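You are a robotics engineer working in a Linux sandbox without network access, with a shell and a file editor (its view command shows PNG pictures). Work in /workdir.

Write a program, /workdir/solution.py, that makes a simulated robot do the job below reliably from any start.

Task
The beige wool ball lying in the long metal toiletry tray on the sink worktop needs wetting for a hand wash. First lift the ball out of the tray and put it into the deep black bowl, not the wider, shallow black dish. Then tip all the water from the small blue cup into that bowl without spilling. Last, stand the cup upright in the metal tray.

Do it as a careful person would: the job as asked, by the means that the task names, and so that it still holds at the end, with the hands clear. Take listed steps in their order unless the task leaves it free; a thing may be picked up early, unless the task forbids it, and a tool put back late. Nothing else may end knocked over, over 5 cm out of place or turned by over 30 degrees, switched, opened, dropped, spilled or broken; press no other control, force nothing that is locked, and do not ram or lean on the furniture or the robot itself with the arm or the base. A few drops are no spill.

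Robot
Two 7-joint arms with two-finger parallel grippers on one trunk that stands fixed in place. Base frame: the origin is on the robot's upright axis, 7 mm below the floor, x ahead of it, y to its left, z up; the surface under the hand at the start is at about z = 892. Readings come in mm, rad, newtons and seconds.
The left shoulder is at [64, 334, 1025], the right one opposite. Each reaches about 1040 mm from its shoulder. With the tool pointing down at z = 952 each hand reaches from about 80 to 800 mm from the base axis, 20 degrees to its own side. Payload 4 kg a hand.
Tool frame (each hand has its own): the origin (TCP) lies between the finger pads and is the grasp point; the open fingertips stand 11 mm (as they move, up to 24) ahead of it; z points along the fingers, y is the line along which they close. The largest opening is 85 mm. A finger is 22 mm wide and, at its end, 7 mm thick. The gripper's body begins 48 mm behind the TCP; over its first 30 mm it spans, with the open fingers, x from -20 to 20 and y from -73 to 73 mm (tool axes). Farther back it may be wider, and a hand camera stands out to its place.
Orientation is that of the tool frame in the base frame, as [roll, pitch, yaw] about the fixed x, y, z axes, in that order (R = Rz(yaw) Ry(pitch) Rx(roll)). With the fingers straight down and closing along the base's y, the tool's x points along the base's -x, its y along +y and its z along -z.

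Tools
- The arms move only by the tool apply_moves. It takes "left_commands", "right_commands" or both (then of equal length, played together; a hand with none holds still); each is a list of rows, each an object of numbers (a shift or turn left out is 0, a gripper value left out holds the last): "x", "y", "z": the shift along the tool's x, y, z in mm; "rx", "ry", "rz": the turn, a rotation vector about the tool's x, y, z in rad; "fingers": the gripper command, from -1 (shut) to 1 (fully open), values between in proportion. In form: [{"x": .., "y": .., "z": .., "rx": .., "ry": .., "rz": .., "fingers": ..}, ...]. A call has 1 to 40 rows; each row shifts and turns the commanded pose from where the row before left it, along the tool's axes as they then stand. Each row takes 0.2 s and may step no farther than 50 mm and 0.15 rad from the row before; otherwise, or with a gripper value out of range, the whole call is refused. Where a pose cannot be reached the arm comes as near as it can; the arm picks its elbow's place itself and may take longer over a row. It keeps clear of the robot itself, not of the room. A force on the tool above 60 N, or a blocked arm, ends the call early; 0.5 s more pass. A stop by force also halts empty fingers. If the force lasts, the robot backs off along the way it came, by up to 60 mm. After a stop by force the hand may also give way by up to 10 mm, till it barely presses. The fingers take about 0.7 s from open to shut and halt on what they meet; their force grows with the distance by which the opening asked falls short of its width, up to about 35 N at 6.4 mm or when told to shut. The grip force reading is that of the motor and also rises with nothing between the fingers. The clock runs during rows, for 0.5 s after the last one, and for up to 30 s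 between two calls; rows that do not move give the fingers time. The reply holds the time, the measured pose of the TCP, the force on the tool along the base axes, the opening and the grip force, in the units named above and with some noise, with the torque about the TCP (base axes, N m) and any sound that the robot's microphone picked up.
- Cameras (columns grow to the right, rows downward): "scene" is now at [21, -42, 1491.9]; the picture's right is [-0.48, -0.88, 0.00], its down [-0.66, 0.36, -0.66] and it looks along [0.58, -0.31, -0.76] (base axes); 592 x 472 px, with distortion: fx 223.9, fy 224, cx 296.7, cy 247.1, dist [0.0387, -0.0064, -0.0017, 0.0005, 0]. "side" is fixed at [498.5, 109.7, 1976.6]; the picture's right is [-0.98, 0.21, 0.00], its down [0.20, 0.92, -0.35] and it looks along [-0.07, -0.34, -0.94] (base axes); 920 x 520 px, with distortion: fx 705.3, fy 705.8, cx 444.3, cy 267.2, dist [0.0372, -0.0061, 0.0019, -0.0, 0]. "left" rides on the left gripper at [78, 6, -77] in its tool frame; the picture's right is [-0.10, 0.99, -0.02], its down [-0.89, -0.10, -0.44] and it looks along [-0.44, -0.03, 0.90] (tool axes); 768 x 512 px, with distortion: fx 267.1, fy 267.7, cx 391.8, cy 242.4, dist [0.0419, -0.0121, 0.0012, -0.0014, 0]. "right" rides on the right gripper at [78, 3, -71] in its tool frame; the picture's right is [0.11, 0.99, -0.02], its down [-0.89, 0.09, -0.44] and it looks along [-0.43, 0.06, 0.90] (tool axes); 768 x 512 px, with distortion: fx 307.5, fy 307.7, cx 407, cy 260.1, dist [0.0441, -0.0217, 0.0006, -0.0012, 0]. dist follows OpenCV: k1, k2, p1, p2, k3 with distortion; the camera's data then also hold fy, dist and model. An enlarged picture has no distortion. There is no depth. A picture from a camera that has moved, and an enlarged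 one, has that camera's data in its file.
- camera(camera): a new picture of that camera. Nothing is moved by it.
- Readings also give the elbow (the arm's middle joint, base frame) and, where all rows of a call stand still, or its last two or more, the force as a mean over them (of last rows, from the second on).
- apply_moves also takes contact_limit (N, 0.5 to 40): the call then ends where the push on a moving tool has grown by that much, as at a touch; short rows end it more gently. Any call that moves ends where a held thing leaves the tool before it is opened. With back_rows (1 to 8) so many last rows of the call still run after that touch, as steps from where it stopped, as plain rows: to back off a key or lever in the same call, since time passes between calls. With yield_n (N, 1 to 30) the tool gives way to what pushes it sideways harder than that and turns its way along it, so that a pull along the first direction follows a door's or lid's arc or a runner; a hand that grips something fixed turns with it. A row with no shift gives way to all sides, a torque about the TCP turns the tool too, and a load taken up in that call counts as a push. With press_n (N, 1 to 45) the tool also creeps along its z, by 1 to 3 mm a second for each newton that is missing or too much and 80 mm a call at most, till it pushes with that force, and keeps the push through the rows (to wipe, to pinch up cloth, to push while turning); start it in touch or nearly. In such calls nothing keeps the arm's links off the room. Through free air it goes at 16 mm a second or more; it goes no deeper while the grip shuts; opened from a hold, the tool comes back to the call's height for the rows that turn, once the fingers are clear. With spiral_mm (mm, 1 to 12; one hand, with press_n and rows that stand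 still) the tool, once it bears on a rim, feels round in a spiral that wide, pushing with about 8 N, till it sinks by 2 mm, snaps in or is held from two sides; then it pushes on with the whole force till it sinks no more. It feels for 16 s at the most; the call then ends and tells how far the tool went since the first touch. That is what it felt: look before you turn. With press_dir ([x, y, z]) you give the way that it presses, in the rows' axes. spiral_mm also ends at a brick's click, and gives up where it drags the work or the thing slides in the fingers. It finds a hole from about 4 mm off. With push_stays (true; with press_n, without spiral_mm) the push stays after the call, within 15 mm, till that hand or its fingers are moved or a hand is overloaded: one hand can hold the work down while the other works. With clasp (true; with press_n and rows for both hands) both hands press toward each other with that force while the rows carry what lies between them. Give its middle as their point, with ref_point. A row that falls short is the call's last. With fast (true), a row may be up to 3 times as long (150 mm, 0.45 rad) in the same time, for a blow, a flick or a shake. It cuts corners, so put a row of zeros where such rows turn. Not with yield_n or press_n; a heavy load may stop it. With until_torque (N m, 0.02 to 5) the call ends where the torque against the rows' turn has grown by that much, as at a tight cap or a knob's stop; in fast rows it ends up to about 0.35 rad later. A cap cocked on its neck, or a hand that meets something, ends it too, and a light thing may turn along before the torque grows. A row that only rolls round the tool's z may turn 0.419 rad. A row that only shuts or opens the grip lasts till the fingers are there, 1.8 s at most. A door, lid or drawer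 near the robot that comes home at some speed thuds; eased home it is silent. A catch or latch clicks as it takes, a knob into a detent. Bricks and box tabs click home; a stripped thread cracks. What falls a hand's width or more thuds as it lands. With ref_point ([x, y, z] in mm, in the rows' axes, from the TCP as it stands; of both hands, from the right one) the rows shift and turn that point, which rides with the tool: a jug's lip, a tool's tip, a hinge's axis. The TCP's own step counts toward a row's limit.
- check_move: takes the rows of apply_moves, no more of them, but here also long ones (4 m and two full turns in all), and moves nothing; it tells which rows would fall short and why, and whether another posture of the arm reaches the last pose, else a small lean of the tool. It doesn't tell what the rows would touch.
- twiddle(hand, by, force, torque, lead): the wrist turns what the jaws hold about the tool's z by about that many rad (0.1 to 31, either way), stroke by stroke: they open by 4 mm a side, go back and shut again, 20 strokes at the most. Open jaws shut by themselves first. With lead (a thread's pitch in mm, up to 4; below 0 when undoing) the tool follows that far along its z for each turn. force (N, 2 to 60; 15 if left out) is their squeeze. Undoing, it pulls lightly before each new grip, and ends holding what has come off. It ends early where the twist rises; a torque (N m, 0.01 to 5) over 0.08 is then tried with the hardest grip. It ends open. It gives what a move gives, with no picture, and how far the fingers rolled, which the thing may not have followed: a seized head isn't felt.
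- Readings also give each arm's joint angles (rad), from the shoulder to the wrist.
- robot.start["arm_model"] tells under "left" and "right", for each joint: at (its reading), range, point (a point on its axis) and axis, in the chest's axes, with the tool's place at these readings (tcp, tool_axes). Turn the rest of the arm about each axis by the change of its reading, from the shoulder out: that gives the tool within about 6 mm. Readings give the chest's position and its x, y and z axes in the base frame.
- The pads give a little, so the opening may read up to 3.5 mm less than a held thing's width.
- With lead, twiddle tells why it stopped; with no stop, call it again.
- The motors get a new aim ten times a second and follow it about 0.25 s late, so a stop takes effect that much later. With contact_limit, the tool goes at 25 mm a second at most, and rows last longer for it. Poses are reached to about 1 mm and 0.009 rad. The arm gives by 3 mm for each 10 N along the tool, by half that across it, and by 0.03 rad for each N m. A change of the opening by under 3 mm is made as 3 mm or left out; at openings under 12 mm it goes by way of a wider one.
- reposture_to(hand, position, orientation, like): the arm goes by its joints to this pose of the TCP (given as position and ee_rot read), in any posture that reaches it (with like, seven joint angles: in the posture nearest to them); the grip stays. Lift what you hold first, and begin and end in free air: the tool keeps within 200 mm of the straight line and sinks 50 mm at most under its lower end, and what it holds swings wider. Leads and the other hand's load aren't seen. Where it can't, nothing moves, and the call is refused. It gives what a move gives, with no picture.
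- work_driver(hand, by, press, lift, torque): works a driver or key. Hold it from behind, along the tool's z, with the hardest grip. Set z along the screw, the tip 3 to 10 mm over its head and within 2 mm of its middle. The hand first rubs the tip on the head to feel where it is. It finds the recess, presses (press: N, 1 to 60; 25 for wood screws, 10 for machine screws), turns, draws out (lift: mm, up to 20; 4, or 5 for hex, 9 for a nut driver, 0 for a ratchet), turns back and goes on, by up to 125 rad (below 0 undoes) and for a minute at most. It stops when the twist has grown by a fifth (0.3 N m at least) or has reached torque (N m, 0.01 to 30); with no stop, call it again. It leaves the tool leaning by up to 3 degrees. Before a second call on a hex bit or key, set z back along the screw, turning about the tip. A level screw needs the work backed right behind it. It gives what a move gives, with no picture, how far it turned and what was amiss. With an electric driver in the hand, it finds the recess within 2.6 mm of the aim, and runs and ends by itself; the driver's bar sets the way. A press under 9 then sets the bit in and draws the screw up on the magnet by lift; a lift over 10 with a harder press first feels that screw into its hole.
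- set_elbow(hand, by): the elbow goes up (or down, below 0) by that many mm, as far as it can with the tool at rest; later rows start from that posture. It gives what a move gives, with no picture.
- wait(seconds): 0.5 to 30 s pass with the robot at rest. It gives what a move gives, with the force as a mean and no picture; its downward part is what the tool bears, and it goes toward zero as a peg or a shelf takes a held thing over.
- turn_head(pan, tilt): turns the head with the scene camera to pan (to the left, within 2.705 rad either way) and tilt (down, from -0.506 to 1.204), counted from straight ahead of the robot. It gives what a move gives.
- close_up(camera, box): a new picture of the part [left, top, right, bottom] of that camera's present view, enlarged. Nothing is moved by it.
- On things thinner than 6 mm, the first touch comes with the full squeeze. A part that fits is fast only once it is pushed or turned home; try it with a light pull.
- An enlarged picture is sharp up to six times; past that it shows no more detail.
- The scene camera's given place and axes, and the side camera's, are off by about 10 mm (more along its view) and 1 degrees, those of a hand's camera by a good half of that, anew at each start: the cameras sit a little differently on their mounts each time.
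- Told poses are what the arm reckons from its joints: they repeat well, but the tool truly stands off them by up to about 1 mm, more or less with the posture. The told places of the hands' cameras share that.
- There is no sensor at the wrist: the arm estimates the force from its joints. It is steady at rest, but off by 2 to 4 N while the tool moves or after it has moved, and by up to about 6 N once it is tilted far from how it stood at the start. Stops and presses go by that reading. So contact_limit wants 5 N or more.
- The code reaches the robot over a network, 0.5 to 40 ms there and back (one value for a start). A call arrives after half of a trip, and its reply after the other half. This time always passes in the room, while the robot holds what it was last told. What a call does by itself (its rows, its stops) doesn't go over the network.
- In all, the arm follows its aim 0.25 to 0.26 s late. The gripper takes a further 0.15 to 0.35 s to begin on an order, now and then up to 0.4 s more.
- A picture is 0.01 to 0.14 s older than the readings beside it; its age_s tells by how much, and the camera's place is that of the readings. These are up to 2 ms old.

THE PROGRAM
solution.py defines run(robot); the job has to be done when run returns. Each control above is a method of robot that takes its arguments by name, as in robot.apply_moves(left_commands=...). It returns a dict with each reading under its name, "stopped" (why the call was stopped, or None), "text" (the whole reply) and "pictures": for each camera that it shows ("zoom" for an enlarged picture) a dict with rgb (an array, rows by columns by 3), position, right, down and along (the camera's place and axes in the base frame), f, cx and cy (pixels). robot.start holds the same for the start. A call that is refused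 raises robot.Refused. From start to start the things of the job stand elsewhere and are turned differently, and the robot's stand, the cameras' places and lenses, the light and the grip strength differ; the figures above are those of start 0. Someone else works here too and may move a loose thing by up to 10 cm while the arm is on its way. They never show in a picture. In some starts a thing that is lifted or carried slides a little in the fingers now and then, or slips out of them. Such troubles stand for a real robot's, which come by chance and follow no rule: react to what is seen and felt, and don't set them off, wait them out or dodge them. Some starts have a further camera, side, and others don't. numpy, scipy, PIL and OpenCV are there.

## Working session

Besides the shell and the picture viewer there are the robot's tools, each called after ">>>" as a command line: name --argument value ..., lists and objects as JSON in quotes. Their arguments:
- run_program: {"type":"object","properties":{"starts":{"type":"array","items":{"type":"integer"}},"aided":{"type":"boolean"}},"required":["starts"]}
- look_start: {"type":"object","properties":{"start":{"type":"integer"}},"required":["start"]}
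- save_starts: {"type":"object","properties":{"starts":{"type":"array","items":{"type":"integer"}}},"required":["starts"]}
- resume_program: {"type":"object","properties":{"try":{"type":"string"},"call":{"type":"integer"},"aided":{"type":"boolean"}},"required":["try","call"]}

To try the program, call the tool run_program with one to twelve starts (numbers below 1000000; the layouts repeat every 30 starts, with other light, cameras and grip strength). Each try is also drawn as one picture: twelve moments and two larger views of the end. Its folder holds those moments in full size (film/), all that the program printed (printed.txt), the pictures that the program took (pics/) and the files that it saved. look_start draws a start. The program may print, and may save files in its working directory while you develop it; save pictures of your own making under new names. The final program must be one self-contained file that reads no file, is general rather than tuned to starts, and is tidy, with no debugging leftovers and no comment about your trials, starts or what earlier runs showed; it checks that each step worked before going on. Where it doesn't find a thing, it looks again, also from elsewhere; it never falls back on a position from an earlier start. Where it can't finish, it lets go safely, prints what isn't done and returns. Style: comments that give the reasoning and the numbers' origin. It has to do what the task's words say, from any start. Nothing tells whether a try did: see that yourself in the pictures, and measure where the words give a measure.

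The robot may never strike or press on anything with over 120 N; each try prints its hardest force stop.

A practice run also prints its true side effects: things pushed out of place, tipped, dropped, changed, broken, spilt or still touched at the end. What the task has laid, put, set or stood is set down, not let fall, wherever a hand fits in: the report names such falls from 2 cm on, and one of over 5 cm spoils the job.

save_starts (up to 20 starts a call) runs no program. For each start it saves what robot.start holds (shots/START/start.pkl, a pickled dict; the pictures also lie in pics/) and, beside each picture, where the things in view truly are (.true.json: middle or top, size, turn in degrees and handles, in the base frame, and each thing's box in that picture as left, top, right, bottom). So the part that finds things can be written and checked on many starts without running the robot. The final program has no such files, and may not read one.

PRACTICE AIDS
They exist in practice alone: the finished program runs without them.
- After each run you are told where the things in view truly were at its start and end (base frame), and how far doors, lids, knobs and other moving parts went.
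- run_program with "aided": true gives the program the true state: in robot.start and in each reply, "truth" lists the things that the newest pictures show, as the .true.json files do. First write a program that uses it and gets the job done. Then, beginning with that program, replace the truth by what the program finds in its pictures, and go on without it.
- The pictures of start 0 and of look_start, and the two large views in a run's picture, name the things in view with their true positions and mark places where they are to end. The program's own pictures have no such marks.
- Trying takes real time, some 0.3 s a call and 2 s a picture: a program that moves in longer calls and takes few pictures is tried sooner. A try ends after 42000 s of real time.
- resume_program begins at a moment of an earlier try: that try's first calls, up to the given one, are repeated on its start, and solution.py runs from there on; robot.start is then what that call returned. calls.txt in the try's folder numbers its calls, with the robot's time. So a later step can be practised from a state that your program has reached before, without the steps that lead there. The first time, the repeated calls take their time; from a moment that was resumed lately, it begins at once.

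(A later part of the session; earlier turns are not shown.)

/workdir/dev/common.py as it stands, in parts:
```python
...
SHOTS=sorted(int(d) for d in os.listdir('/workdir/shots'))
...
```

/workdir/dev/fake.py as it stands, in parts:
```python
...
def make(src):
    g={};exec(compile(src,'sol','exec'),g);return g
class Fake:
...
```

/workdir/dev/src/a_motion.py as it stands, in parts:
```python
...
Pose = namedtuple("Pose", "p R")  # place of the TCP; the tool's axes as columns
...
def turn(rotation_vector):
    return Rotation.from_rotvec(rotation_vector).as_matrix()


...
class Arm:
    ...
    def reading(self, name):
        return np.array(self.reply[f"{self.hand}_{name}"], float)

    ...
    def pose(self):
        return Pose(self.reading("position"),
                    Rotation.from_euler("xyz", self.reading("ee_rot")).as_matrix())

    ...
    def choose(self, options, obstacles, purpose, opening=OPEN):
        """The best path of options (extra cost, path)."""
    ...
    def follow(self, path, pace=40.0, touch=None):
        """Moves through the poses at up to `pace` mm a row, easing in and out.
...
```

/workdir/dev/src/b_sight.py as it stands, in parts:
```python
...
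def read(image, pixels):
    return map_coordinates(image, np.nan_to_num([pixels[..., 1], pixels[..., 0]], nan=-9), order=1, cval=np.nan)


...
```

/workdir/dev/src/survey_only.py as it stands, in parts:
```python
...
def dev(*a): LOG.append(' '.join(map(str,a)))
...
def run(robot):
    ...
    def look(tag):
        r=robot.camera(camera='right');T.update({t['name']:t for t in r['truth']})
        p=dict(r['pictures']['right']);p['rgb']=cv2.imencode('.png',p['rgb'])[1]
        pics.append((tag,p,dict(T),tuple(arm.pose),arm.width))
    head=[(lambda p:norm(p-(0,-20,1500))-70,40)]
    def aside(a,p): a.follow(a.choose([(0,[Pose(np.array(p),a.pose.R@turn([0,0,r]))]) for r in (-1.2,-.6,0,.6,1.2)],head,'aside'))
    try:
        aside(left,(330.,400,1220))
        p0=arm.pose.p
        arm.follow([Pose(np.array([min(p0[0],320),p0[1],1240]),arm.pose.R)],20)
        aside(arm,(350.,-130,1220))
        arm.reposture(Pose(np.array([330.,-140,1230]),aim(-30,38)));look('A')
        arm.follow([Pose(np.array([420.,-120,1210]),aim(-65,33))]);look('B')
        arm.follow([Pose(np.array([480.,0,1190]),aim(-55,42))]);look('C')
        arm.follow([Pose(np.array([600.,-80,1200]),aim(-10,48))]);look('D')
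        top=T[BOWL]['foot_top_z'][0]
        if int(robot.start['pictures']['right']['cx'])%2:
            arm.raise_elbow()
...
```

```bash
cd /workdir/dev && python3 - <<'E'
s=open('src/survey_only.py').read()
s=s.replace("def aside(a,p): a.follow(a.choose([(0,[Pose(np.array(p),a.pose.R@turn([0,0,r]))]) for r in (-1.2,-.6,0,.6,1.2)],head,'aside'))","def aside(a,p,m=1.2,pace=40): a.follow(a.choose([(0,[Pose(np.array(p),a.pose.R@turn([0,0,r]))]) for r in np.linspace(-m,m,5)],head,'aside'),pace)")
s=s.replace("arm.follow([Pose(np.array([min(p0[0],320),p0[1],1240]),arm.pose.R)],20)","aside(arm,(min(p0[0],320),p0[1],1240.),0.5,20)")
open('src/survey_only.py','w').write(s)
E
cat src/a_motion.py src/survey_only.py > ../solution.py
python3 - <<'E'
from fake import *
import os
os.chdir('/tmp')
g=make(open('/workdir/solution.py').read().replace("p=dict(r['pictures']['right']);p['rgb']=cv2.imencode('.png',p['rgb'])[1]","p=None;dev(tag,arm.reading('joint angles').round(1))"))
seen=set()
for i in SHOTS:
    r=Fake(g,i);r.start['pictures']['right']={'cx':1};g['LOG'].clear();g['run'](r)
    k=tuple(np.round(np.array(r.start['right_position'])/20))
    if k not in seen: print(i,r.start['right_position'],np.round(r.start['right_ee_rot'],1),g['LOG'][1][13:],g['LOG'][2][13:])
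    seen.add(k)
print(*g['LOG'],sep='\n')
E
```

```text
0 [314.9, -335.2, 1224.2] [ 3.1  0.  -3.1]  #4 of 3/5 cost 2.7 head 90 tilt 0 room [303.] play 0.06 miss 0.0 travel 0.4  #3 of 5/5 cost 2.4 head 85 tilt 0 room [134.] play 0.08 miss 0.0 travel 0.9
1 [359.2, -407.5, 1203.0] [3.1 0.  3.1]  #2 of 5/5 cost 1.3 head 90 tilt 0 room [202.] play 0.13 miss 0.0 travel 0.2  #0 of 2/5 cost 1.4 head 106 tilt 0 room [181.] play 0.14 miss 0.0 travel 0.8
2 [373.3, -335.5, 1129.1] [ 3.1  0.  -3.1]  #4 of 5/5 cost 2.0 head -90 tilt 0 room [287.] play 0.09 miss 0.0 travel 0.7  #3 of 5/5 cost 1.9 head -6 tilt 0 room [88.] play 0.11 miss 0.0 travel 1.0
4 [301.2, -347.0, 1215.3] [-3.1 -0.   3.1]  #0 of 5/5 cost 2.2 head 168 tilt 0 room [75.] play 0.08 miss 0.0 travel 0.4  #1 of 3/5 cost 2.2 head 157 tilt 0 room [63.] play 0.09 miss 0.0 travel 0.9
5 [300.0, -348.4, 1236.5] [ 3.1  0.  -3.1]  #0 of 5/5 cost 2.3 head -11 tilt 0 room [85.] play 0.08 miss 0.0 travel 0.4  #1 of 3/5 cost 2.1 head 24 tilt 0 room [67.] play 0.09 miss 0.0 travel 1.0
7 [299.7, -226.9, 1219.2] [ 3.1  0.  -3.1]  #3 of 5/5 cost 1.5 head 90 tilt 0 room [225.] play 0.12 miss 0.0 travel 0.2  #2 of 5/5 cost 1.5 head 57 tilt 0 room [138.] play 0.13 miss 0.0 travel 0.5
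9 [499.1, -335.3, 1129.3] [-3.1  0.   3.1]  #0 of 4/5 cost 1.5 head -90 tilt 0 room [196.] play 0.13 miss 0.0 travel 0.7  #1 of 3/5 cost 1.4 head 82 tilt 0 room [168.] play 0.13 miss 0.0 travel 0.5
10 [354.8, -410.8, 1210.2] [ 3.1 -0.  -3.1]  #2 of 5/5 cost 1.3 head 172 tilt 0 room [202.] play 0.13 miss 0.0 travel 0.1  #0 of 2/5 cost 1.4 head -180 tilt 0 room [182.] play 0.13 miss 0.0 travel 0.8
11 [336.7, -314.3, 1210.1] [3.1 0.  3.1]  #4 of 5/5 cost 1.7 head 90 tilt 0 room [264.] play 0.11 miss 0.0 travel 0.5  #2 of 5/5 cost 1.5 head 65 tilt 0 room [146.] play 0.12 miss 0.0 travel 0.5
13 [330.0, -320.1, 1219.9] [-3.1  0.  -3.1]  #4 of 4/5 cost 2.3 head 90 tilt 0 room [293.] play 0.08 miss 0.0 travel 0.4  #3 of 5/5 cost 2.1 head -60 tilt 0 room [132.] play 0.09 miss 0.0 travel 0.9
14 [341.4, -306.8, 1212.6] [ 3.1  0.  -3.1]  #4 of 5/5 cost 1.9 head 73 tilt 0 room [277.] play 0.10 miss 0.0 travel 0.5  #2 of 5/5 cost 1.7 head 74 tilt 0 room [136.] play 0.11 miss 0.0 travel 0.6
15 [354.9, -411.6, 1188.5] [3.1 0.  3.1]  #2 of 5/5 cost 1.3 head -90 tilt 0 room [195.] play 0.13 miss 0.0 travel 0.2  #0 of 2/5 cost 1.4 head 163 tilt 0 room [190.] play 0.14 miss 0.0 travel 0.8
17 [338.3, -425.3, 1224.8] [3.1 0.  3.1]  #2 of 5/5 cost 1.3 head -90 tilt 0 room [201.] play 0.13 miss 0.0 travel 0.1  #0 of 2/5 cost 1.3 head -28 tilt 0 room [182.] play 0.14 miss 0.0 travel 0.8
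30 [272.9, -370.2, 1224.4] [-3.1  0.  -3.1]  #0 of 5/5 cost 2.1 head 90 tilt 0 room [94.] play 0.09 miss 0.0 travel 0.5  #0 of 2/5 cost 2.2 head -27 tilt 0 room [112.] play 0.09 miss 0.1 travel 1.7
31 [289.5, -356.7, 1248.2] [3.1 0.  3.1]  #2 of 5/5 cost 2.6 head -90 tilt 0 room [98.] play 0.06 miss 0.0 travel 0.0  #1 of 3/5 cost 2.3 head -146 tilt 0 room [64.] play 0.08 miss 0.0 travel 1.0
35 [332.2, -317.7, 1236.6] [ 3.1  0.  -3.1]  #4 of 5/5 cost 1.9 head 39 tilt 0 room [278.] play 0.10 miss 0.0 travel 0.5  #2 of 5/5 cost 1.7 head 58 tilt 0 room [138.] play 0.11 miss 0.0 travel 0.6
37 [295.2, -232.8, 1232.1] [ 3.1  0.  -3.1]  #2 of 5/5 cost 1.4 head 90 tilt 0 room [218.] play 0.12 miss 0.0 travel 0.0  #2 of 4/5 cost 1.4 head 88 tilt 0 room [153.] play 0.13 miss 0.0 travel 0.4
40 [357.1, -409.1, 1182.3] [3.1 0.  3.1]  #2 of 5/5 cost 1.3 head 90 tilt 0 room [195.] play 0.13 miss 0.0 travel 0.2  #0 of 2/5 cost 1.3 head -17 tilt 0 room [190.] play 0.14 miss 0.0 travel 0.8
43 [356.7, -289.9, 1219.7] [3.1 0.  3.1]  #4 of 5/5 cost 1.8 head 90 tilt 0 room [266.] play 0.11 miss 0.0 travel 0.7  #2 of 5/5 cost 1.6 head 107 tilt 0 room [134.] play 0.11 miss 0.0 travel 0.6
45 [320.9, -329.2, 1246.7] [ 3.1 -0.  -3.1]  #4 of 5/5 cost 2.6 head 141 tilt 0 room [279.] play 0.06 miss 0.0 travel 0.5  #2 of 5/5 cost 1.8 head 145 tilt 0 room [141.] play 0.11 miss 0.0 travel 0.6
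  plan aside: #3 of 4/5 cost 0.7 head 90 tilt 0 room [120.] play 0.19 miss 0.0 travel 0.8
  plan aside: #0 of 3/5 cost 1.9 head -90 tilt 0 room [160.] play 0.11 miss 0.0 travel 1.2
  plan aside: #1 of 3/5 cost 1.6 head -22 tilt 0 room [146.] play 0.12 miss 0.0 travel 0.6
A [ 1.3 -0.   0.1  1.5  0.7  1.7 -1.6]
B [ 1.1  0.4  0.3  1.   0.5  1.9 -1.8]
C [ 1.1  0.7  0.3  0.6  0.6  2.  -1.6]
D [ 0.9  0.3  0.2  1.4  0.7  1.  -1.1]
  plan ball: #3 of 5/8 cost 0.4 head -10 tilt 45 room [168.] play 0.49 miss 0.0 travel 1.6
w2 [ 0.6  0.6  0.1  1.2  0.6  0.8 -1. ]
w1 [ 0.6  0.6  0.   1.1  0.6  0.9 -0.9]
wD [ 0.8  0.3  0.1  1.4  0.7  1.  -1.1]
wC [ 1.1  0.7  0.2  0.6  0.6  2.  -1.7]
```

```bash
cd /workdir/dev && sed -i 's/(min(p0\[0\],320),p0\[1\],1240.)/(min(p0[0],320),p0[1],max(p0[2],1210.))/; s/a.choose(\[(0,\[Pose/a.choose([(abs(r)*.5,[Pose/' src/survey_only.py && cat src/a_motion.py src/survey_only.py > ../solution.py && python3 - <<'E'
from fake import *
import os
os.chdir('/tmp')
g=make(open('/workdir/solution.py').read().replace("p=dict(r['pictures']['right']);p['rgb']=cv2.imencode('.png',p['rgb'])[1]","p=None;dev(tag,arm.reading('joint angles').round(1))"))
for i in SHOTS:
    r=Fake(g,i);r.start['pictures']['right']={'cx':1};g['LOG'].clear();g['run'](r)
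print('ok')
E
```

```text
ok
```

>>> run_program --starts '[30,31,32,63,34,35,36,37,158,39,40,41]' --aided true

```text
start 30: the program ran to its end; ended at 22 s after 11 calls; force stops 0; side effects: none; picture: runs/022_start30/film.png
truly, at the start (base frame, mm): wool dryer ball middle [801.0, -220.0, 928.0], turned -75.0 degrees; black bowl middle [416.0, -239.0, 933.0], turned 94.0 degrees; detergent cup middle [262.0, -272.0, 907.0], turned 138.0 degrees; silver tray middle [796.0, -310.0, 900.0], turned 178.0 degrees; hair dryer cord middle [325.0, -371.0, 916.0]; hair dryer stand middle [649.0, -382.0, 1166.0], turned 177.0 degrees
truly, at the end (base frame, mm): wool dryer ball middle [801.0, -220.0, 928.0], turned -75.0 degrees; black bowl middle [416.0, -239.0, 933.0], turned 94.0 degrees; detergent cup middle [262.0, -272.0, 907.0], turned 138.0 degrees; silver tray middle [796.0, -310.0, 900.0], turned 178.0 degrees; faucet spout middle [782.0, 125.0, 990.0], turned to 0.0 degrees (shut -40.0, open 40.0); hair dryer middle [662.0, -373.0, 1460.0], turned 160.0 degrees; hair dryer stand middle [649.0, -382.0, 1166.0], turned 177.0 degrees; cold tap middle [837.0, 68.0, 932.0], turned to 0.0 degrees (shut 0.0, open 120.0); hair oil bottle middle [787.0, -338.0, 970.0], turned -112.0 degrees; hand cream tube middle [798.0, -397.0, 986.0], turned -127.0 degrees; hot tap middle [842.0, 187.0, 932.0], turned to 0.0 degrees (shut 0.0, open 120.0)
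truly, parts that move: faucet spout turns from -40 (shut) to 40 (open) degrees: 0 at the start, 0 to 0 on the way, 0 at the end; cold tap turns from 0 (shut) to 120 (open) degrees: 0 at the start, 0 to 0 on the way, 0 at the end; hot tap turns from 0 (shut) to 120 (open) degrees: 0 at the start, 0 to 0 on the way, 0 at the end

start 31: the program ran to its end; ended at 21 s after 11 calls; force stops 0; side effects: none; picture: runs/022_start31/film.png
truly, at the start (base frame, mm): wool dryer ball middle [813.0, -235.0, 907.0], turned 124.0 degrees; black bowl middle [443.0, -380.0, 912.0], turned -114.0 degrees; detergent cup middle [291.0, -191.0, 886.0], turned -20.0 degrees; silver tray middle [804.0, -325.0, 879.0], turned 178.0 degrees; hair dryer cord middle [338.0, -379.0, 895.0]; hair dryer switch middle [635.0, -392.0, 1439.0], slid to 0.0 (shut 0.0, open 23.0); hair dryer middle [672.0, -385.0, 1435.0], turned 159.0 degrees
truly, at the end (base frame, mm): wool dryer ball middle [813.0, -235.0, 907.0], turned 124.0 degrees; black bowl middle [443.0, -380.0, 912.0], turned -114.0 degrees; detergent cup middle [291.0, -191.0, 886.0], turned -20.0 degrees; silver tray middle [804.0, -325.0, 879.0], turned 178.0 degrees; faucet spout middle [797.0, 109.0, 969.0], turned to 0.0 degrees (shut -40.0, open 40.0); hair dryer middle [672.0, -385.0, 1435.0], turned 159.0 degrees; hair dryer switch middle [635.0, -392.0, 1439.0], slid to 0.0 (shut 0.0, open 23.0); hair dryer stand middle [660.0, -394.0, 1144.0], turned 177.0 degrees; cold tap middle [851.0, 52.0, 911.0], turned to 0.0 degrees (shut 0.0, open 120.0); hair oil bottle middle [795.0, -353.0, 940.0], turned -112.0 degrees
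truly, parts that move: hair dryer switch slides from 0 (shut) to 23 (open) mm: 0 at the start, 0 to 0 on the way, 0 at the end; faucet spout turns from -40 (shut) to 40 (open) degrees: 0 at the start, 0 to 0 on the way, 0 at the end; cold tap turns from 0 (shut) to 120 (open) degrees: 0 at the start, 0 to 0 on the way, 0 at the end

start 32: the program ran to its end; ended at 44 s after 26 calls; force stops 0; side effects: none; picture: runs/022_start32/film.png
truly, at the start (base frame, mm): wool dryer ball middle [905.0, -157.0, 990.0], turned -88.0 degrees; black bowl middle [594.0, -202.0, 995.0], turned -179.0 degrees; detergent cup middle [417.0, -111.0, 967.0], turned 97.0 degrees; silver tray middle [916.0, -234.0, 960.0], turned -179.0 degrees; hair dryer cord middle [418.0, -327.0, 977.0]; hair drawer middle [518.0, -256.0, 816.0], slid to 0.0 (shut 0.0, open 384.0); hair dryer stand middle [764.0, -320.0, 1244.0], turned -179.0 degrees
truly, at the end (base frame, mm): wool dryer ball middle [810.0, -180.0, 986.0], turned -87.0 degrees; black bowl middle [594.0, -202.0, 995.0], turned -179.0 degrees; detergent cup middle [417.0, -111.0, 967.0], turned 97.0 degrees; silver tray middle [916.0, -234.0, 960.0], turned -179.0 degrees; hair dryer cord middle [418.0, -327.0, 977.0]
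truly, parts that move: hair drawer slides from 0 (shut) to 384 (open) mm: 0 at the start, 0 to 0 on the way, 0 at the end; faucet spout turns from -40 (shut) to 40 (open) degrees: 0 at the start, 0 to 0 on the way, 0 at the end; cold tap turns from 0 (shut) to 120 (open) degrees: 0 at the start, 0 to 0 on the way, 0 at the end

start 63: the program ran to its end; ended at 18 s after 11 calls; force stops 0; side effects: none; picture: runs/022_start63/film.png
truly, at the start (base frame, mm): wool dryer ball middle [899.0, -170.0, 988.0], turned 29.0 degrees; black bowl middle [539.0, -401.0, 993.0], turned 171.0 degrees; detergent cup middle [553.0, -196.0, 965.0], turned -2.0 degrees; silver tray middle [901.0, -246.0, 958.0], turned -175.0 degrees; hair dryer cord middle [410.0, -387.0, 975.0]; hair dryer stand middle [757.0, -343.0, 1242.0], turned -175.0 degrees; hair drawer middle [506.0, -298.0, 814.0], slid to 0.0 (shut 0.0, open 384.0); hair oil bottle middle [896.0, -277.0, 1027.0], turned -105.0 degrees; hand cream tube middle [916.0, -337.0, 1055.0], turned -120.0 degrees
truly, at the end (base frame, mm): wool dryer ball middle [899.0, -170.0, 988.0], turned 29.0 degrees; black bowl middle [539.0, -401.0, 993.0], turned 171.0 degrees; detergent cup middle [553.0, -196.0, 965.0], turned -2.0 degrees; silver tray middle [901.0, -246.0, 958.0], turned -175.0 degrees; hair dryer stand middle [757.0, -343.0, 1242.0], turned -175.0 degrees; faucet spout middle [826.0, 212.0, 1054.0], turned to 0.0 degrees (shut -40.0, open 40.0); hair oil bottle middle [896.0, -277.0, 1027.0], turned -105.0 degrees; hair dryer cord middle [412.0, -382.0, 974.0]; cold tap middle [892.0, 160.0, 992.0], turned to 0.0 degrees (shut 0.0, open 120.0); hand cream tube middle [916.0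, -337.0, 1055.0], turned -120.0 degrees
truly, parts that move: hair drawer slides from 0 (shut) to 384 (open) mm: 0 at the start, 0 to 0 on the way, 0 at the end; faucet spout turns from -40 (shut) to 40 (open) degrees: 0 at the start, 0 to 0 on the way, 0 at the end; cold tap turns from 0 (shut) to 120 (open) degrees: 0 at the start, 0 to 0 on the way, 0 at the end

start 34: the program ran to its end; ended at 19 s after 11 calls; force stops 0; side effects: none; picture: runs/022_start34/film.png
truly, at the start (base frame, mm): wool dryer ball middle [775.0, -270.0, 920.0], turned 62.0 degrees; black bowl middle [452.0, -274.0, 925.0], turned 82.0 degrees; detergent cup middle [298.0, -203.0, 899.0], turned 6.0 degrees; silver tray middle [779.0, -338.0, 892.0], turned 177.0 degrees; hair dryer cord middle [311.0, -396.0, 908.0]; hair dryer switch middle [607.0, -409.0, 1450.0], slid to 0.0 (shut 0.0, open 23.0); hair dryer stand middle [632.0, -410.0, 1156.0], turned 177.0 degrees; hair dryer middle [645.0, -401.0, 1446.0], turned 159.0 degrees; washing machine power button middle [572.0, -748.0, 1022.0], slid to -0.0 (shut 0.0, open 4.0)
truly, at the end (base frame, mm): wool dryer ball middle [775.0, -270.0, 920.0], turned 62.0 degrees; black bowl middle [452.0, -274.0, 925.0], turned 82.0 degrees; detergent cup middle [298.0, -203.0, 899.0], turned 6.0 degrees; silver tray middle [779.0, -338.0, 892.0], turned 177.0 degrees; faucet spout middle [769.0, 90.0, 981.0], turned to 0.0 degrees (shut -40.0, open 40.0); cold tap middle [823.0, 34.0, 924.0], turned to 0.0 degrees (shut 0.0, open 120.0); hair dryer middle [645.0, -401.0, 1446.0], turned 159.0 degrees; hair dryer stand middle [632.0, -410.0, 1156.0], turned 177.0 degrees; hair dryer switch middle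 [607.0, -409.0, 1450.0], slid to 0.0 (shut 0.0, open 23.0); hair oil bottle middle [770.0, -366.0, 958.0], turned -113.0 degrees; hot tap middle [829.0, 151.0, 924.0], turned to 0.0 degrees (shut 0.0, open 120.0)
truly, parts that move: hair dryer switch slides from 0 (shut) to 23 (open) mm: 0 at the start, 0 to 0 on the way, 0 at the end; washing machine power button slides from 0 (shut) to 4 (open) mm: -0 at the start, -0 to -0 on the way, -0 at the end; faucet spout turns from -40 (shut) to 40 (open) degrees: 0 at the start, 0 to 0 on the way, 0 at the end; cold tap turns from 0 (shut) to 120 (open) degrees: 0 at the start, 0 to 0 on the way, 0 at the end; hot tap turns from 0 (shut) to 120 (open) degrees: 0 at the start, 0 to 0 on the way, 0 at the end

start 35: the program ran to its end; ended at 48 s after 26 calls; force stops 0; side effects: none; picture: runs/022_start35/film.png
truly, at the start (base frame, mm): wool dryer ball middle [804.0, -212.0, 940.0], turned 136.0 degrees; black bowl middle [509.0, -253.0, 945.0], turned 180.0 degrees; detergent cup middle [343.0, -229.0, 918.0], turned 140.0 degrees; silver tray middle [815.0, -288.0, 911.0], turned 180.0 degrees; hair dryer cord middle [340.0, -370.0, 927.0]; hair dryer stand middle [670.0, -367.0, 1181.0], turned 180.0 degrees; hair dryer middle [682.0, -358.0, 1479.0], turned 162.0 degrees
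truly, at the end (base frame, mm): wool dryer ball middle [706.0, -232.0, 936.0], turned 136.0 degrees; black bowl middle [509.0, -253.0, 945.0], turned 180.0 degrees; detergent cup middle [343.0, -229.0, 918.0], turned 140.0 degrees; silver tray middle [815.0, -288.0, 911.0], turned 180.0 degrees; faucet spout middle [782.0, 152.0, 1003.0], turned to 0.0 degrees (shut -40.0, open 40.0); cold tap middle [841.0, 97.0, 944.0], turned to 0.0 degrees (shut 0.0, open 120.0)
truly, parts that move: faucet spout turns from -40 (shut) to 40 (open) degrees: 0 at the start, 0 to 0 on the way, 0 at the end; cold tap turns from 0 (shut) to 120 (open) degrees: 0 at the start, 0 to 0 on the way, 0 at the end; hair drawer slides from 0 (shut) to 365 (open) mm: 0 at the start, 0 to 0 on the way, 0 at the end; hot tap turns from 0 (shut) to 120 (open) degrees: 0 at the start, 0 to 0 on the way, 0 at the end

start 36: the program ran to its end; ended at 23 s after 11 calls; force stops 0; side effects: none; picture: runs/022_start36/film.png
truly, at the start (base frame, mm): wool dryer ball middle [937.0, -70.0, 1014.0], turned 0.0 degrees; black bowl middle [575.0, -333.0, 1019.0], turned 15.0 degrees; detergent cup middle [398.0, -146.0, 990.0], turned -118.0 degrees; silver tray middle [946.0, -166.0, 984.0], turned -171.0 degrees; hair dryer cord middle [452.0, -302.0, 1000.0]; hair drawer middle [546.0, -220.0, 836.0], slid to 0.0 (shut 0.0, open 393.0); hair dryer stand middle [804.0, -262.0, 1274.0], turned -174.0 degrees
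truly, at the end (base frame, mm): wool dryer ball middle [937.0, -70.0, 1014.0], turned 0.0 degrees; black bowl middle [575.0, -333.0, 1019.0], turned 15.0 degrees; detergent cup middle [398.0, -146.0, 990.0], turned -118.0 degrees; silver tray middle [946.0, -166.0, 984.0], turned -171.0 degrees; hair dryer stand middle [804.0, -262.0, 1274.0], turned -174.0 degrees; hair dryer cord middle [452.0, -302.0, 1000.0]; hair drawer middle [546.0, -220.0, 836.0], slid to 0.0 (shut 0.0, open 393.0); hair oil bottle middle [943.0, -199.0, 1051.0], turned -101.0 degrees; hand cream tube middle [967.0, -259.0, 1073.0], turned -116.0 degrees
truly, parts that move: hair drawer slides from 0 (shut) to 393 (open) mm: 0 at the start, 0 to 0 on the way, 0 at the end

start 37: the program ran to its end; ended at 26 s after 11 calls; force stops 0; side effects: none; picture: runs/022_start37/film.png
truly, at the start (base frame, mm): wool dryer ball middle [818.0, -127.0, 895.0], turned 109.0 degrees; black bowl middle [533.0, -210.0, 899.0], turned -174.0 degrees; detergent cup middle [321.0, -216.0, 873.0], turned 18.0 degrees; silver tray middle [832.0, -219.0, 867.0], turned -174.0 degrees; hair dryer cord middle [382.0, -338.0, 882.0]; faucet spout middle [757.0, 204.0, 955.0], turned to 0.0 degrees (shut -40.0, open 40.0); hair dryer middle [709.0, -294.0, 1414.0], turned 168.0 degrees
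truly, at the end (base frame, mm): wool dryer ball middle [818.0, -127.0, 895.0], turned 109.0 degrees; black bowl middle [533.0, -210.0, 899.0], turned -174.0 degrees; detergent cup middle [321.0, -216.0, 873.0], turned 18.0 degrees; silver tray middle [832.0, -219.0, 867.0], turned -174.0 degrees; hair dryer middle [709.0, -294.0, 1414.0], turned 168.0 degrees; hair dryer stand middle [698.0, -305.0, 1127.0], turned -174.0 degrees; hair oil bottle middle [828.0, -248.0, 930.0], turned -104.0 degrees; faucet spout middle [757.0, 204.0, 955.0], turned to 0.0 degrees (shut -40.0, open 40.0); hand cream tube middle [847.0, -302.0, 951.0], turned -119.0 degrees; cold tap middle [818.0, 157.0, 898.0], turned to 0.0 degrees (shut 0.0, open 120.0)
truly, parts that move: faucet spout turns from -40 (shut) to 40 (open) degrees: 0 at the start, 0 to 0 on the way, 0 at the end; cold tap turns from 0 (shut) to 120 (open) degrees: 0 at the start, 0 to 0 on the way, 0 at the end

start 158: the program ran to its end; ended at 18 s after 11 calls; force stops 0; side effects: none; picture: runs/022_start158/film.png
truly, at the start (base frame, mm): wool dryer ball middle [873.0, -67.0, 1013.0], turned 66.0 degrees; black bowl middle [563.0, -138.0, 1018.0], turned -174.0 degrees; detergent cup middle [347.0, -124.0, 989.0], turned 165.0 degrees; silver tray middle [896.0, -143.0, 982.0], turned -173.0 degrees; hair dryer cord middle [409.0, -282.0, 999.0]; hair dryer stand middle [749.0, -241.0, 1273.0], turned -174.0 degrees; hair drawer middle [491.0, -201.0, 835.0], slid to 0.0 (shut 0.0, open 393.0); hair oil bottle middle [891.0, -175.0, 1054.0], turned -103.0 degrees; hand cream tube middle [914.0, -236.0, 1079.0], turned -118.0 degrees; faucet spout middle [806.0, 329.0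, 1080.0], turned to 0.0 degrees (shut -40.0, open 40.0)
truly, at the end (base frame, mm): wool dryer ball middle [873.0, -67.0, 1013.0], turned 66.0 degrees; black bowl middle [563.0, -138.0, 1018.0], turned -174.0 degrees; detergent cup middle [347.0, -124.0, 989.0], turned 165.0 degrees; silver tray middle [896.0, -143.0, 982.0], turned -173.0 degrees; hair dryer stand middle [749.0, -241.0, 1273.0], turned -174.0 degrees; hair oil bottle middle [891.0, -175.0, 1054.0], turned -103.0 degrees; hair dryer cord middle [396.0, -289.0, 998.0]; hand cream tube middle [914.0, -236.0, 1079.0], turned -118.0 degrees; hair drawer middle [491.0, -201.0, 835.0], slid to 0.0 (shut 0.0, open 393.0); hair dryer middle [760.0, -228.0, 1592.0], turned 168.0 degrees
truly, parts that move: hair drawer slides from 0 (shut) to 393 (open) mm: 0 at the start, 0 to 0 on the way, 0 at the end; faucet spout turns from -40 (shut) to 40 (open) degrees: 0 at the start, 0 to 0 on the way, 0 at the end

start 39: the program ran to its end; ended at 45 s after 26 calls; force stops 0; side effects: none; picture: runs/022_start39/film.png
truly, at the start (base frame, mm): wool dryer ball middle [885.0, -240.0, 1033.0], turned -24.0 degrees; black bowl middle [555.0, -244.0, 1038.0], turned 173.0 degrees; detergent cup middle [378.0, -170.0, 1009.0], turned 104.0 degrees; silver tray middle [887.0, -321.0, 1002.0], turned 173.0 degrees; hair dryer cord middle [353.0, -370.0, 1022.0]; hair drawer middle [469.0, -290.0, 850.0], slid to 0.0 (shut 0.0, open 404.0); hair dryer stand middle [717.0, -390.0, 1300.0], turned 173.0 degrees
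truly, at the end (base frame, mm): wool dryer ball middle [780.0, -263.0, 1029.0], turned -21.0 degrees; black bowl middle [554.0, -244.0, 1038.0], turned 173.0 degrees; detergent cup middle [378.0, -170.0, 1009.0], turned 104.0 degrees; silver tray middle [887.0, -321.0, 1002.0], turned 173.0 degrees; hair dryer cord middle [353.0, -366.0, 1021.0]; hair drawer middle [469.0, -290.0, 850.0], slid to 0.0 (shut 0.0, open 404.0)
truly, parts that move: hair drawer slides from 0 (shut) to 404 (open) mm: 0 at the start, 0 to 0 on the way, 0 at the end; faucet spout turns from -40 (shut) to 40 (open) degrees: 0 at the start, 0 to 0 on the way, 0 at the end; cold tap turns from 0 (shut) to 120 (open) degrees: 0 at the start, 0 to 0 on the way, 0 at the end

start 40: the program ran to its end; ended at 18 s after 11 calls; force stops 0; side effects: none; picture: runs/022_start40/film.png
truly, at the start (base frame, mm): wool dryer ball middle [750.0, -256.0, 888.0], turned -63.0 degrees; black bowl middle [403.0, -346.0, 892.0], turned 69.0 degrees; detergent cup middle [236.0, -272.0, 867.0], turned 35.0 degrees; silver tray middle [749.0, -323.0, 861.0], turned 178.0 degrees; hair dryer cord middle [300.0, -369.0, 876.0]; hair dryer switch middle [587.0, -382.0, 1401.0], slid to 0.0 (shut 0.0, open 22.0); hair dryer stand middle [611.0, -384.0, 1116.0], turned 177.0 degrees; hair dryer middle [623.0, -376.0, 1397.0], turned 159.0 degrees; washing machine power button middle [551.0, -711.0, 987.0], slid to -0.0 (shut 0.0, open 4.0); curling iron middle [501.0, -766.0, 1381.0], turned 177.0 degrees; face cloth middle [784.0, 394.0, 1003.0], its own corners [[803.0, 451.0, 942.0], [741.0, 402.0, 938.0], [765.0, 334.0, 954.0], [820.0, 392.0, 938.0]], 29% lying open; black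 dish middle [669.0, 591.0, 892.0], turned 177.0 degrees
truly, at the end (base frame, mm): wool dryer ball middle [750.0, -256.0, 888.0], turned -63.0 degrees; black bowl middle [403.0, -346.0, 892.0], turned 69.0 degrees; detergent cup middle [236.0, -272.0, 867.0], turned 35.0 degrees; silver tray middle [749.0, -323.0, 861.0], turned 178.0 degrees; hair dryer middle [623.0, -376.0, 1397.0], turned 159.0 degrees; faucet spout middle [746.0, 100.0, 947.0], turned to 0.0 degrees (shut -40.0, open 40.0); hair dryer switch middle [587.0, -382.0, 1401.0], slid to 0.0 (shut 0.0, open 22.0); cold tap middle [798.0, 45.0, 892.0], turned to 0.0 degrees (shut 0.0, open 120.0); hair dryer stand middle [611.0, -384.0, 1116.0], turned 177.0 degrees; hair oil bottle middle [741.0, -350.0, 928.0], turned -112.0 degrees; hot tap middle [805.0, 159.0, 892.0], turned to 0.0 degrees (shut 0.0, open 120.0)
truly, parts that move: hair dryer switch slides from 0 (shut) to 22 (open) mm: 0 at the start, 0 to 0 on the way, 0 at the end; washing machine power button slides from 0 (shut) to 4 (open) mm: -0 at the start, -0 to -0 on the way, -0 at the end; faucet spout turns from -40 (shut) to 40 (open) degrees: 0 at the start, 0 to 0 on the way, 0 at the end; cold tap turns from 0 (shut) to 120 (open) degrees: 0 at the start, 0 to 0 on the way, 0 at the end; hot tap turns from 0 (shut) to 120 (open) degrees: 0 at the start, 0 to 0 on the way, 0 at the end

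start 41: the program ran to its end; ended at 18 s after 11 calls; force stops 0; side effects: none; picture: runs/022_start41/film.png
truly, at the start (base frame, mm): wool dryer ball middle [805.0, -277.0, 915.0], turned 109.0 degrees; black bowl middle [512.0, -293.0, 919.0], turned 176.0 degrees; detergent cup middle [282.0, -190.0, 894.0], turned 150.0 degrees; silver tray middle [806.0, -348.0, 887.0], turned 176.0 degrees; hair dryer cord middle [340.0, -394.0, 903.0]; hair dryer stand middle [660.0, -415.0, 1149.0], turned 176.0 degrees; hair dryer middle [672.0, -406.0, 1438.0], turned 158.0 degrees
truly, at the end (base frame, mm): wool dryer ball middle [805.0, -277.0, 915.0], turned 109.0 degrees; black bowl middle [512.0, -293.0, 919.0], turned 176.0 degrees; detergent cup middle [282.0, -190.0, 894.0], turned 150.0 degrees; silver tray middle [806.0, -348.0, 887.0], turned 176.0 degrees; faucet spout middle [805.0, 81.0, 976.0], turned to 0.0 degrees (shut -40.0, open 40.0); hair dryer middle [672.0, -406.0, 1438.0], turned 158.0 degrees; cold tap middle [858.0, 23.0, 919.0], turned to 0.0 degrees (shut 0.0, open 120.0); hair dryer stand middle [660.0, -415.0, 1149.0], turned 176.0 degrees; hair oil bottle middle [796.0, -376.0, 955.0], turned -114.0 degrees; hot tap middle [867.0, 140.0, 919.0], turned to 0.0 degrees (shut 0.0, open 120.0)
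truly, parts that move: faucet spout turns from -40 (shut) to 40 (open) degrees: 0 at the start, 0 to 0 on the way, 0 at the end; cold tap turns from 0 (shut) to 120 (open) degrees: 0 at the start, 0 to 0 on the way, 0 at the end; hot tap turns from 0 (shut) to 120 (open) degrees: 0 at the start, 0 to 0 on the way, 0 at the end
```

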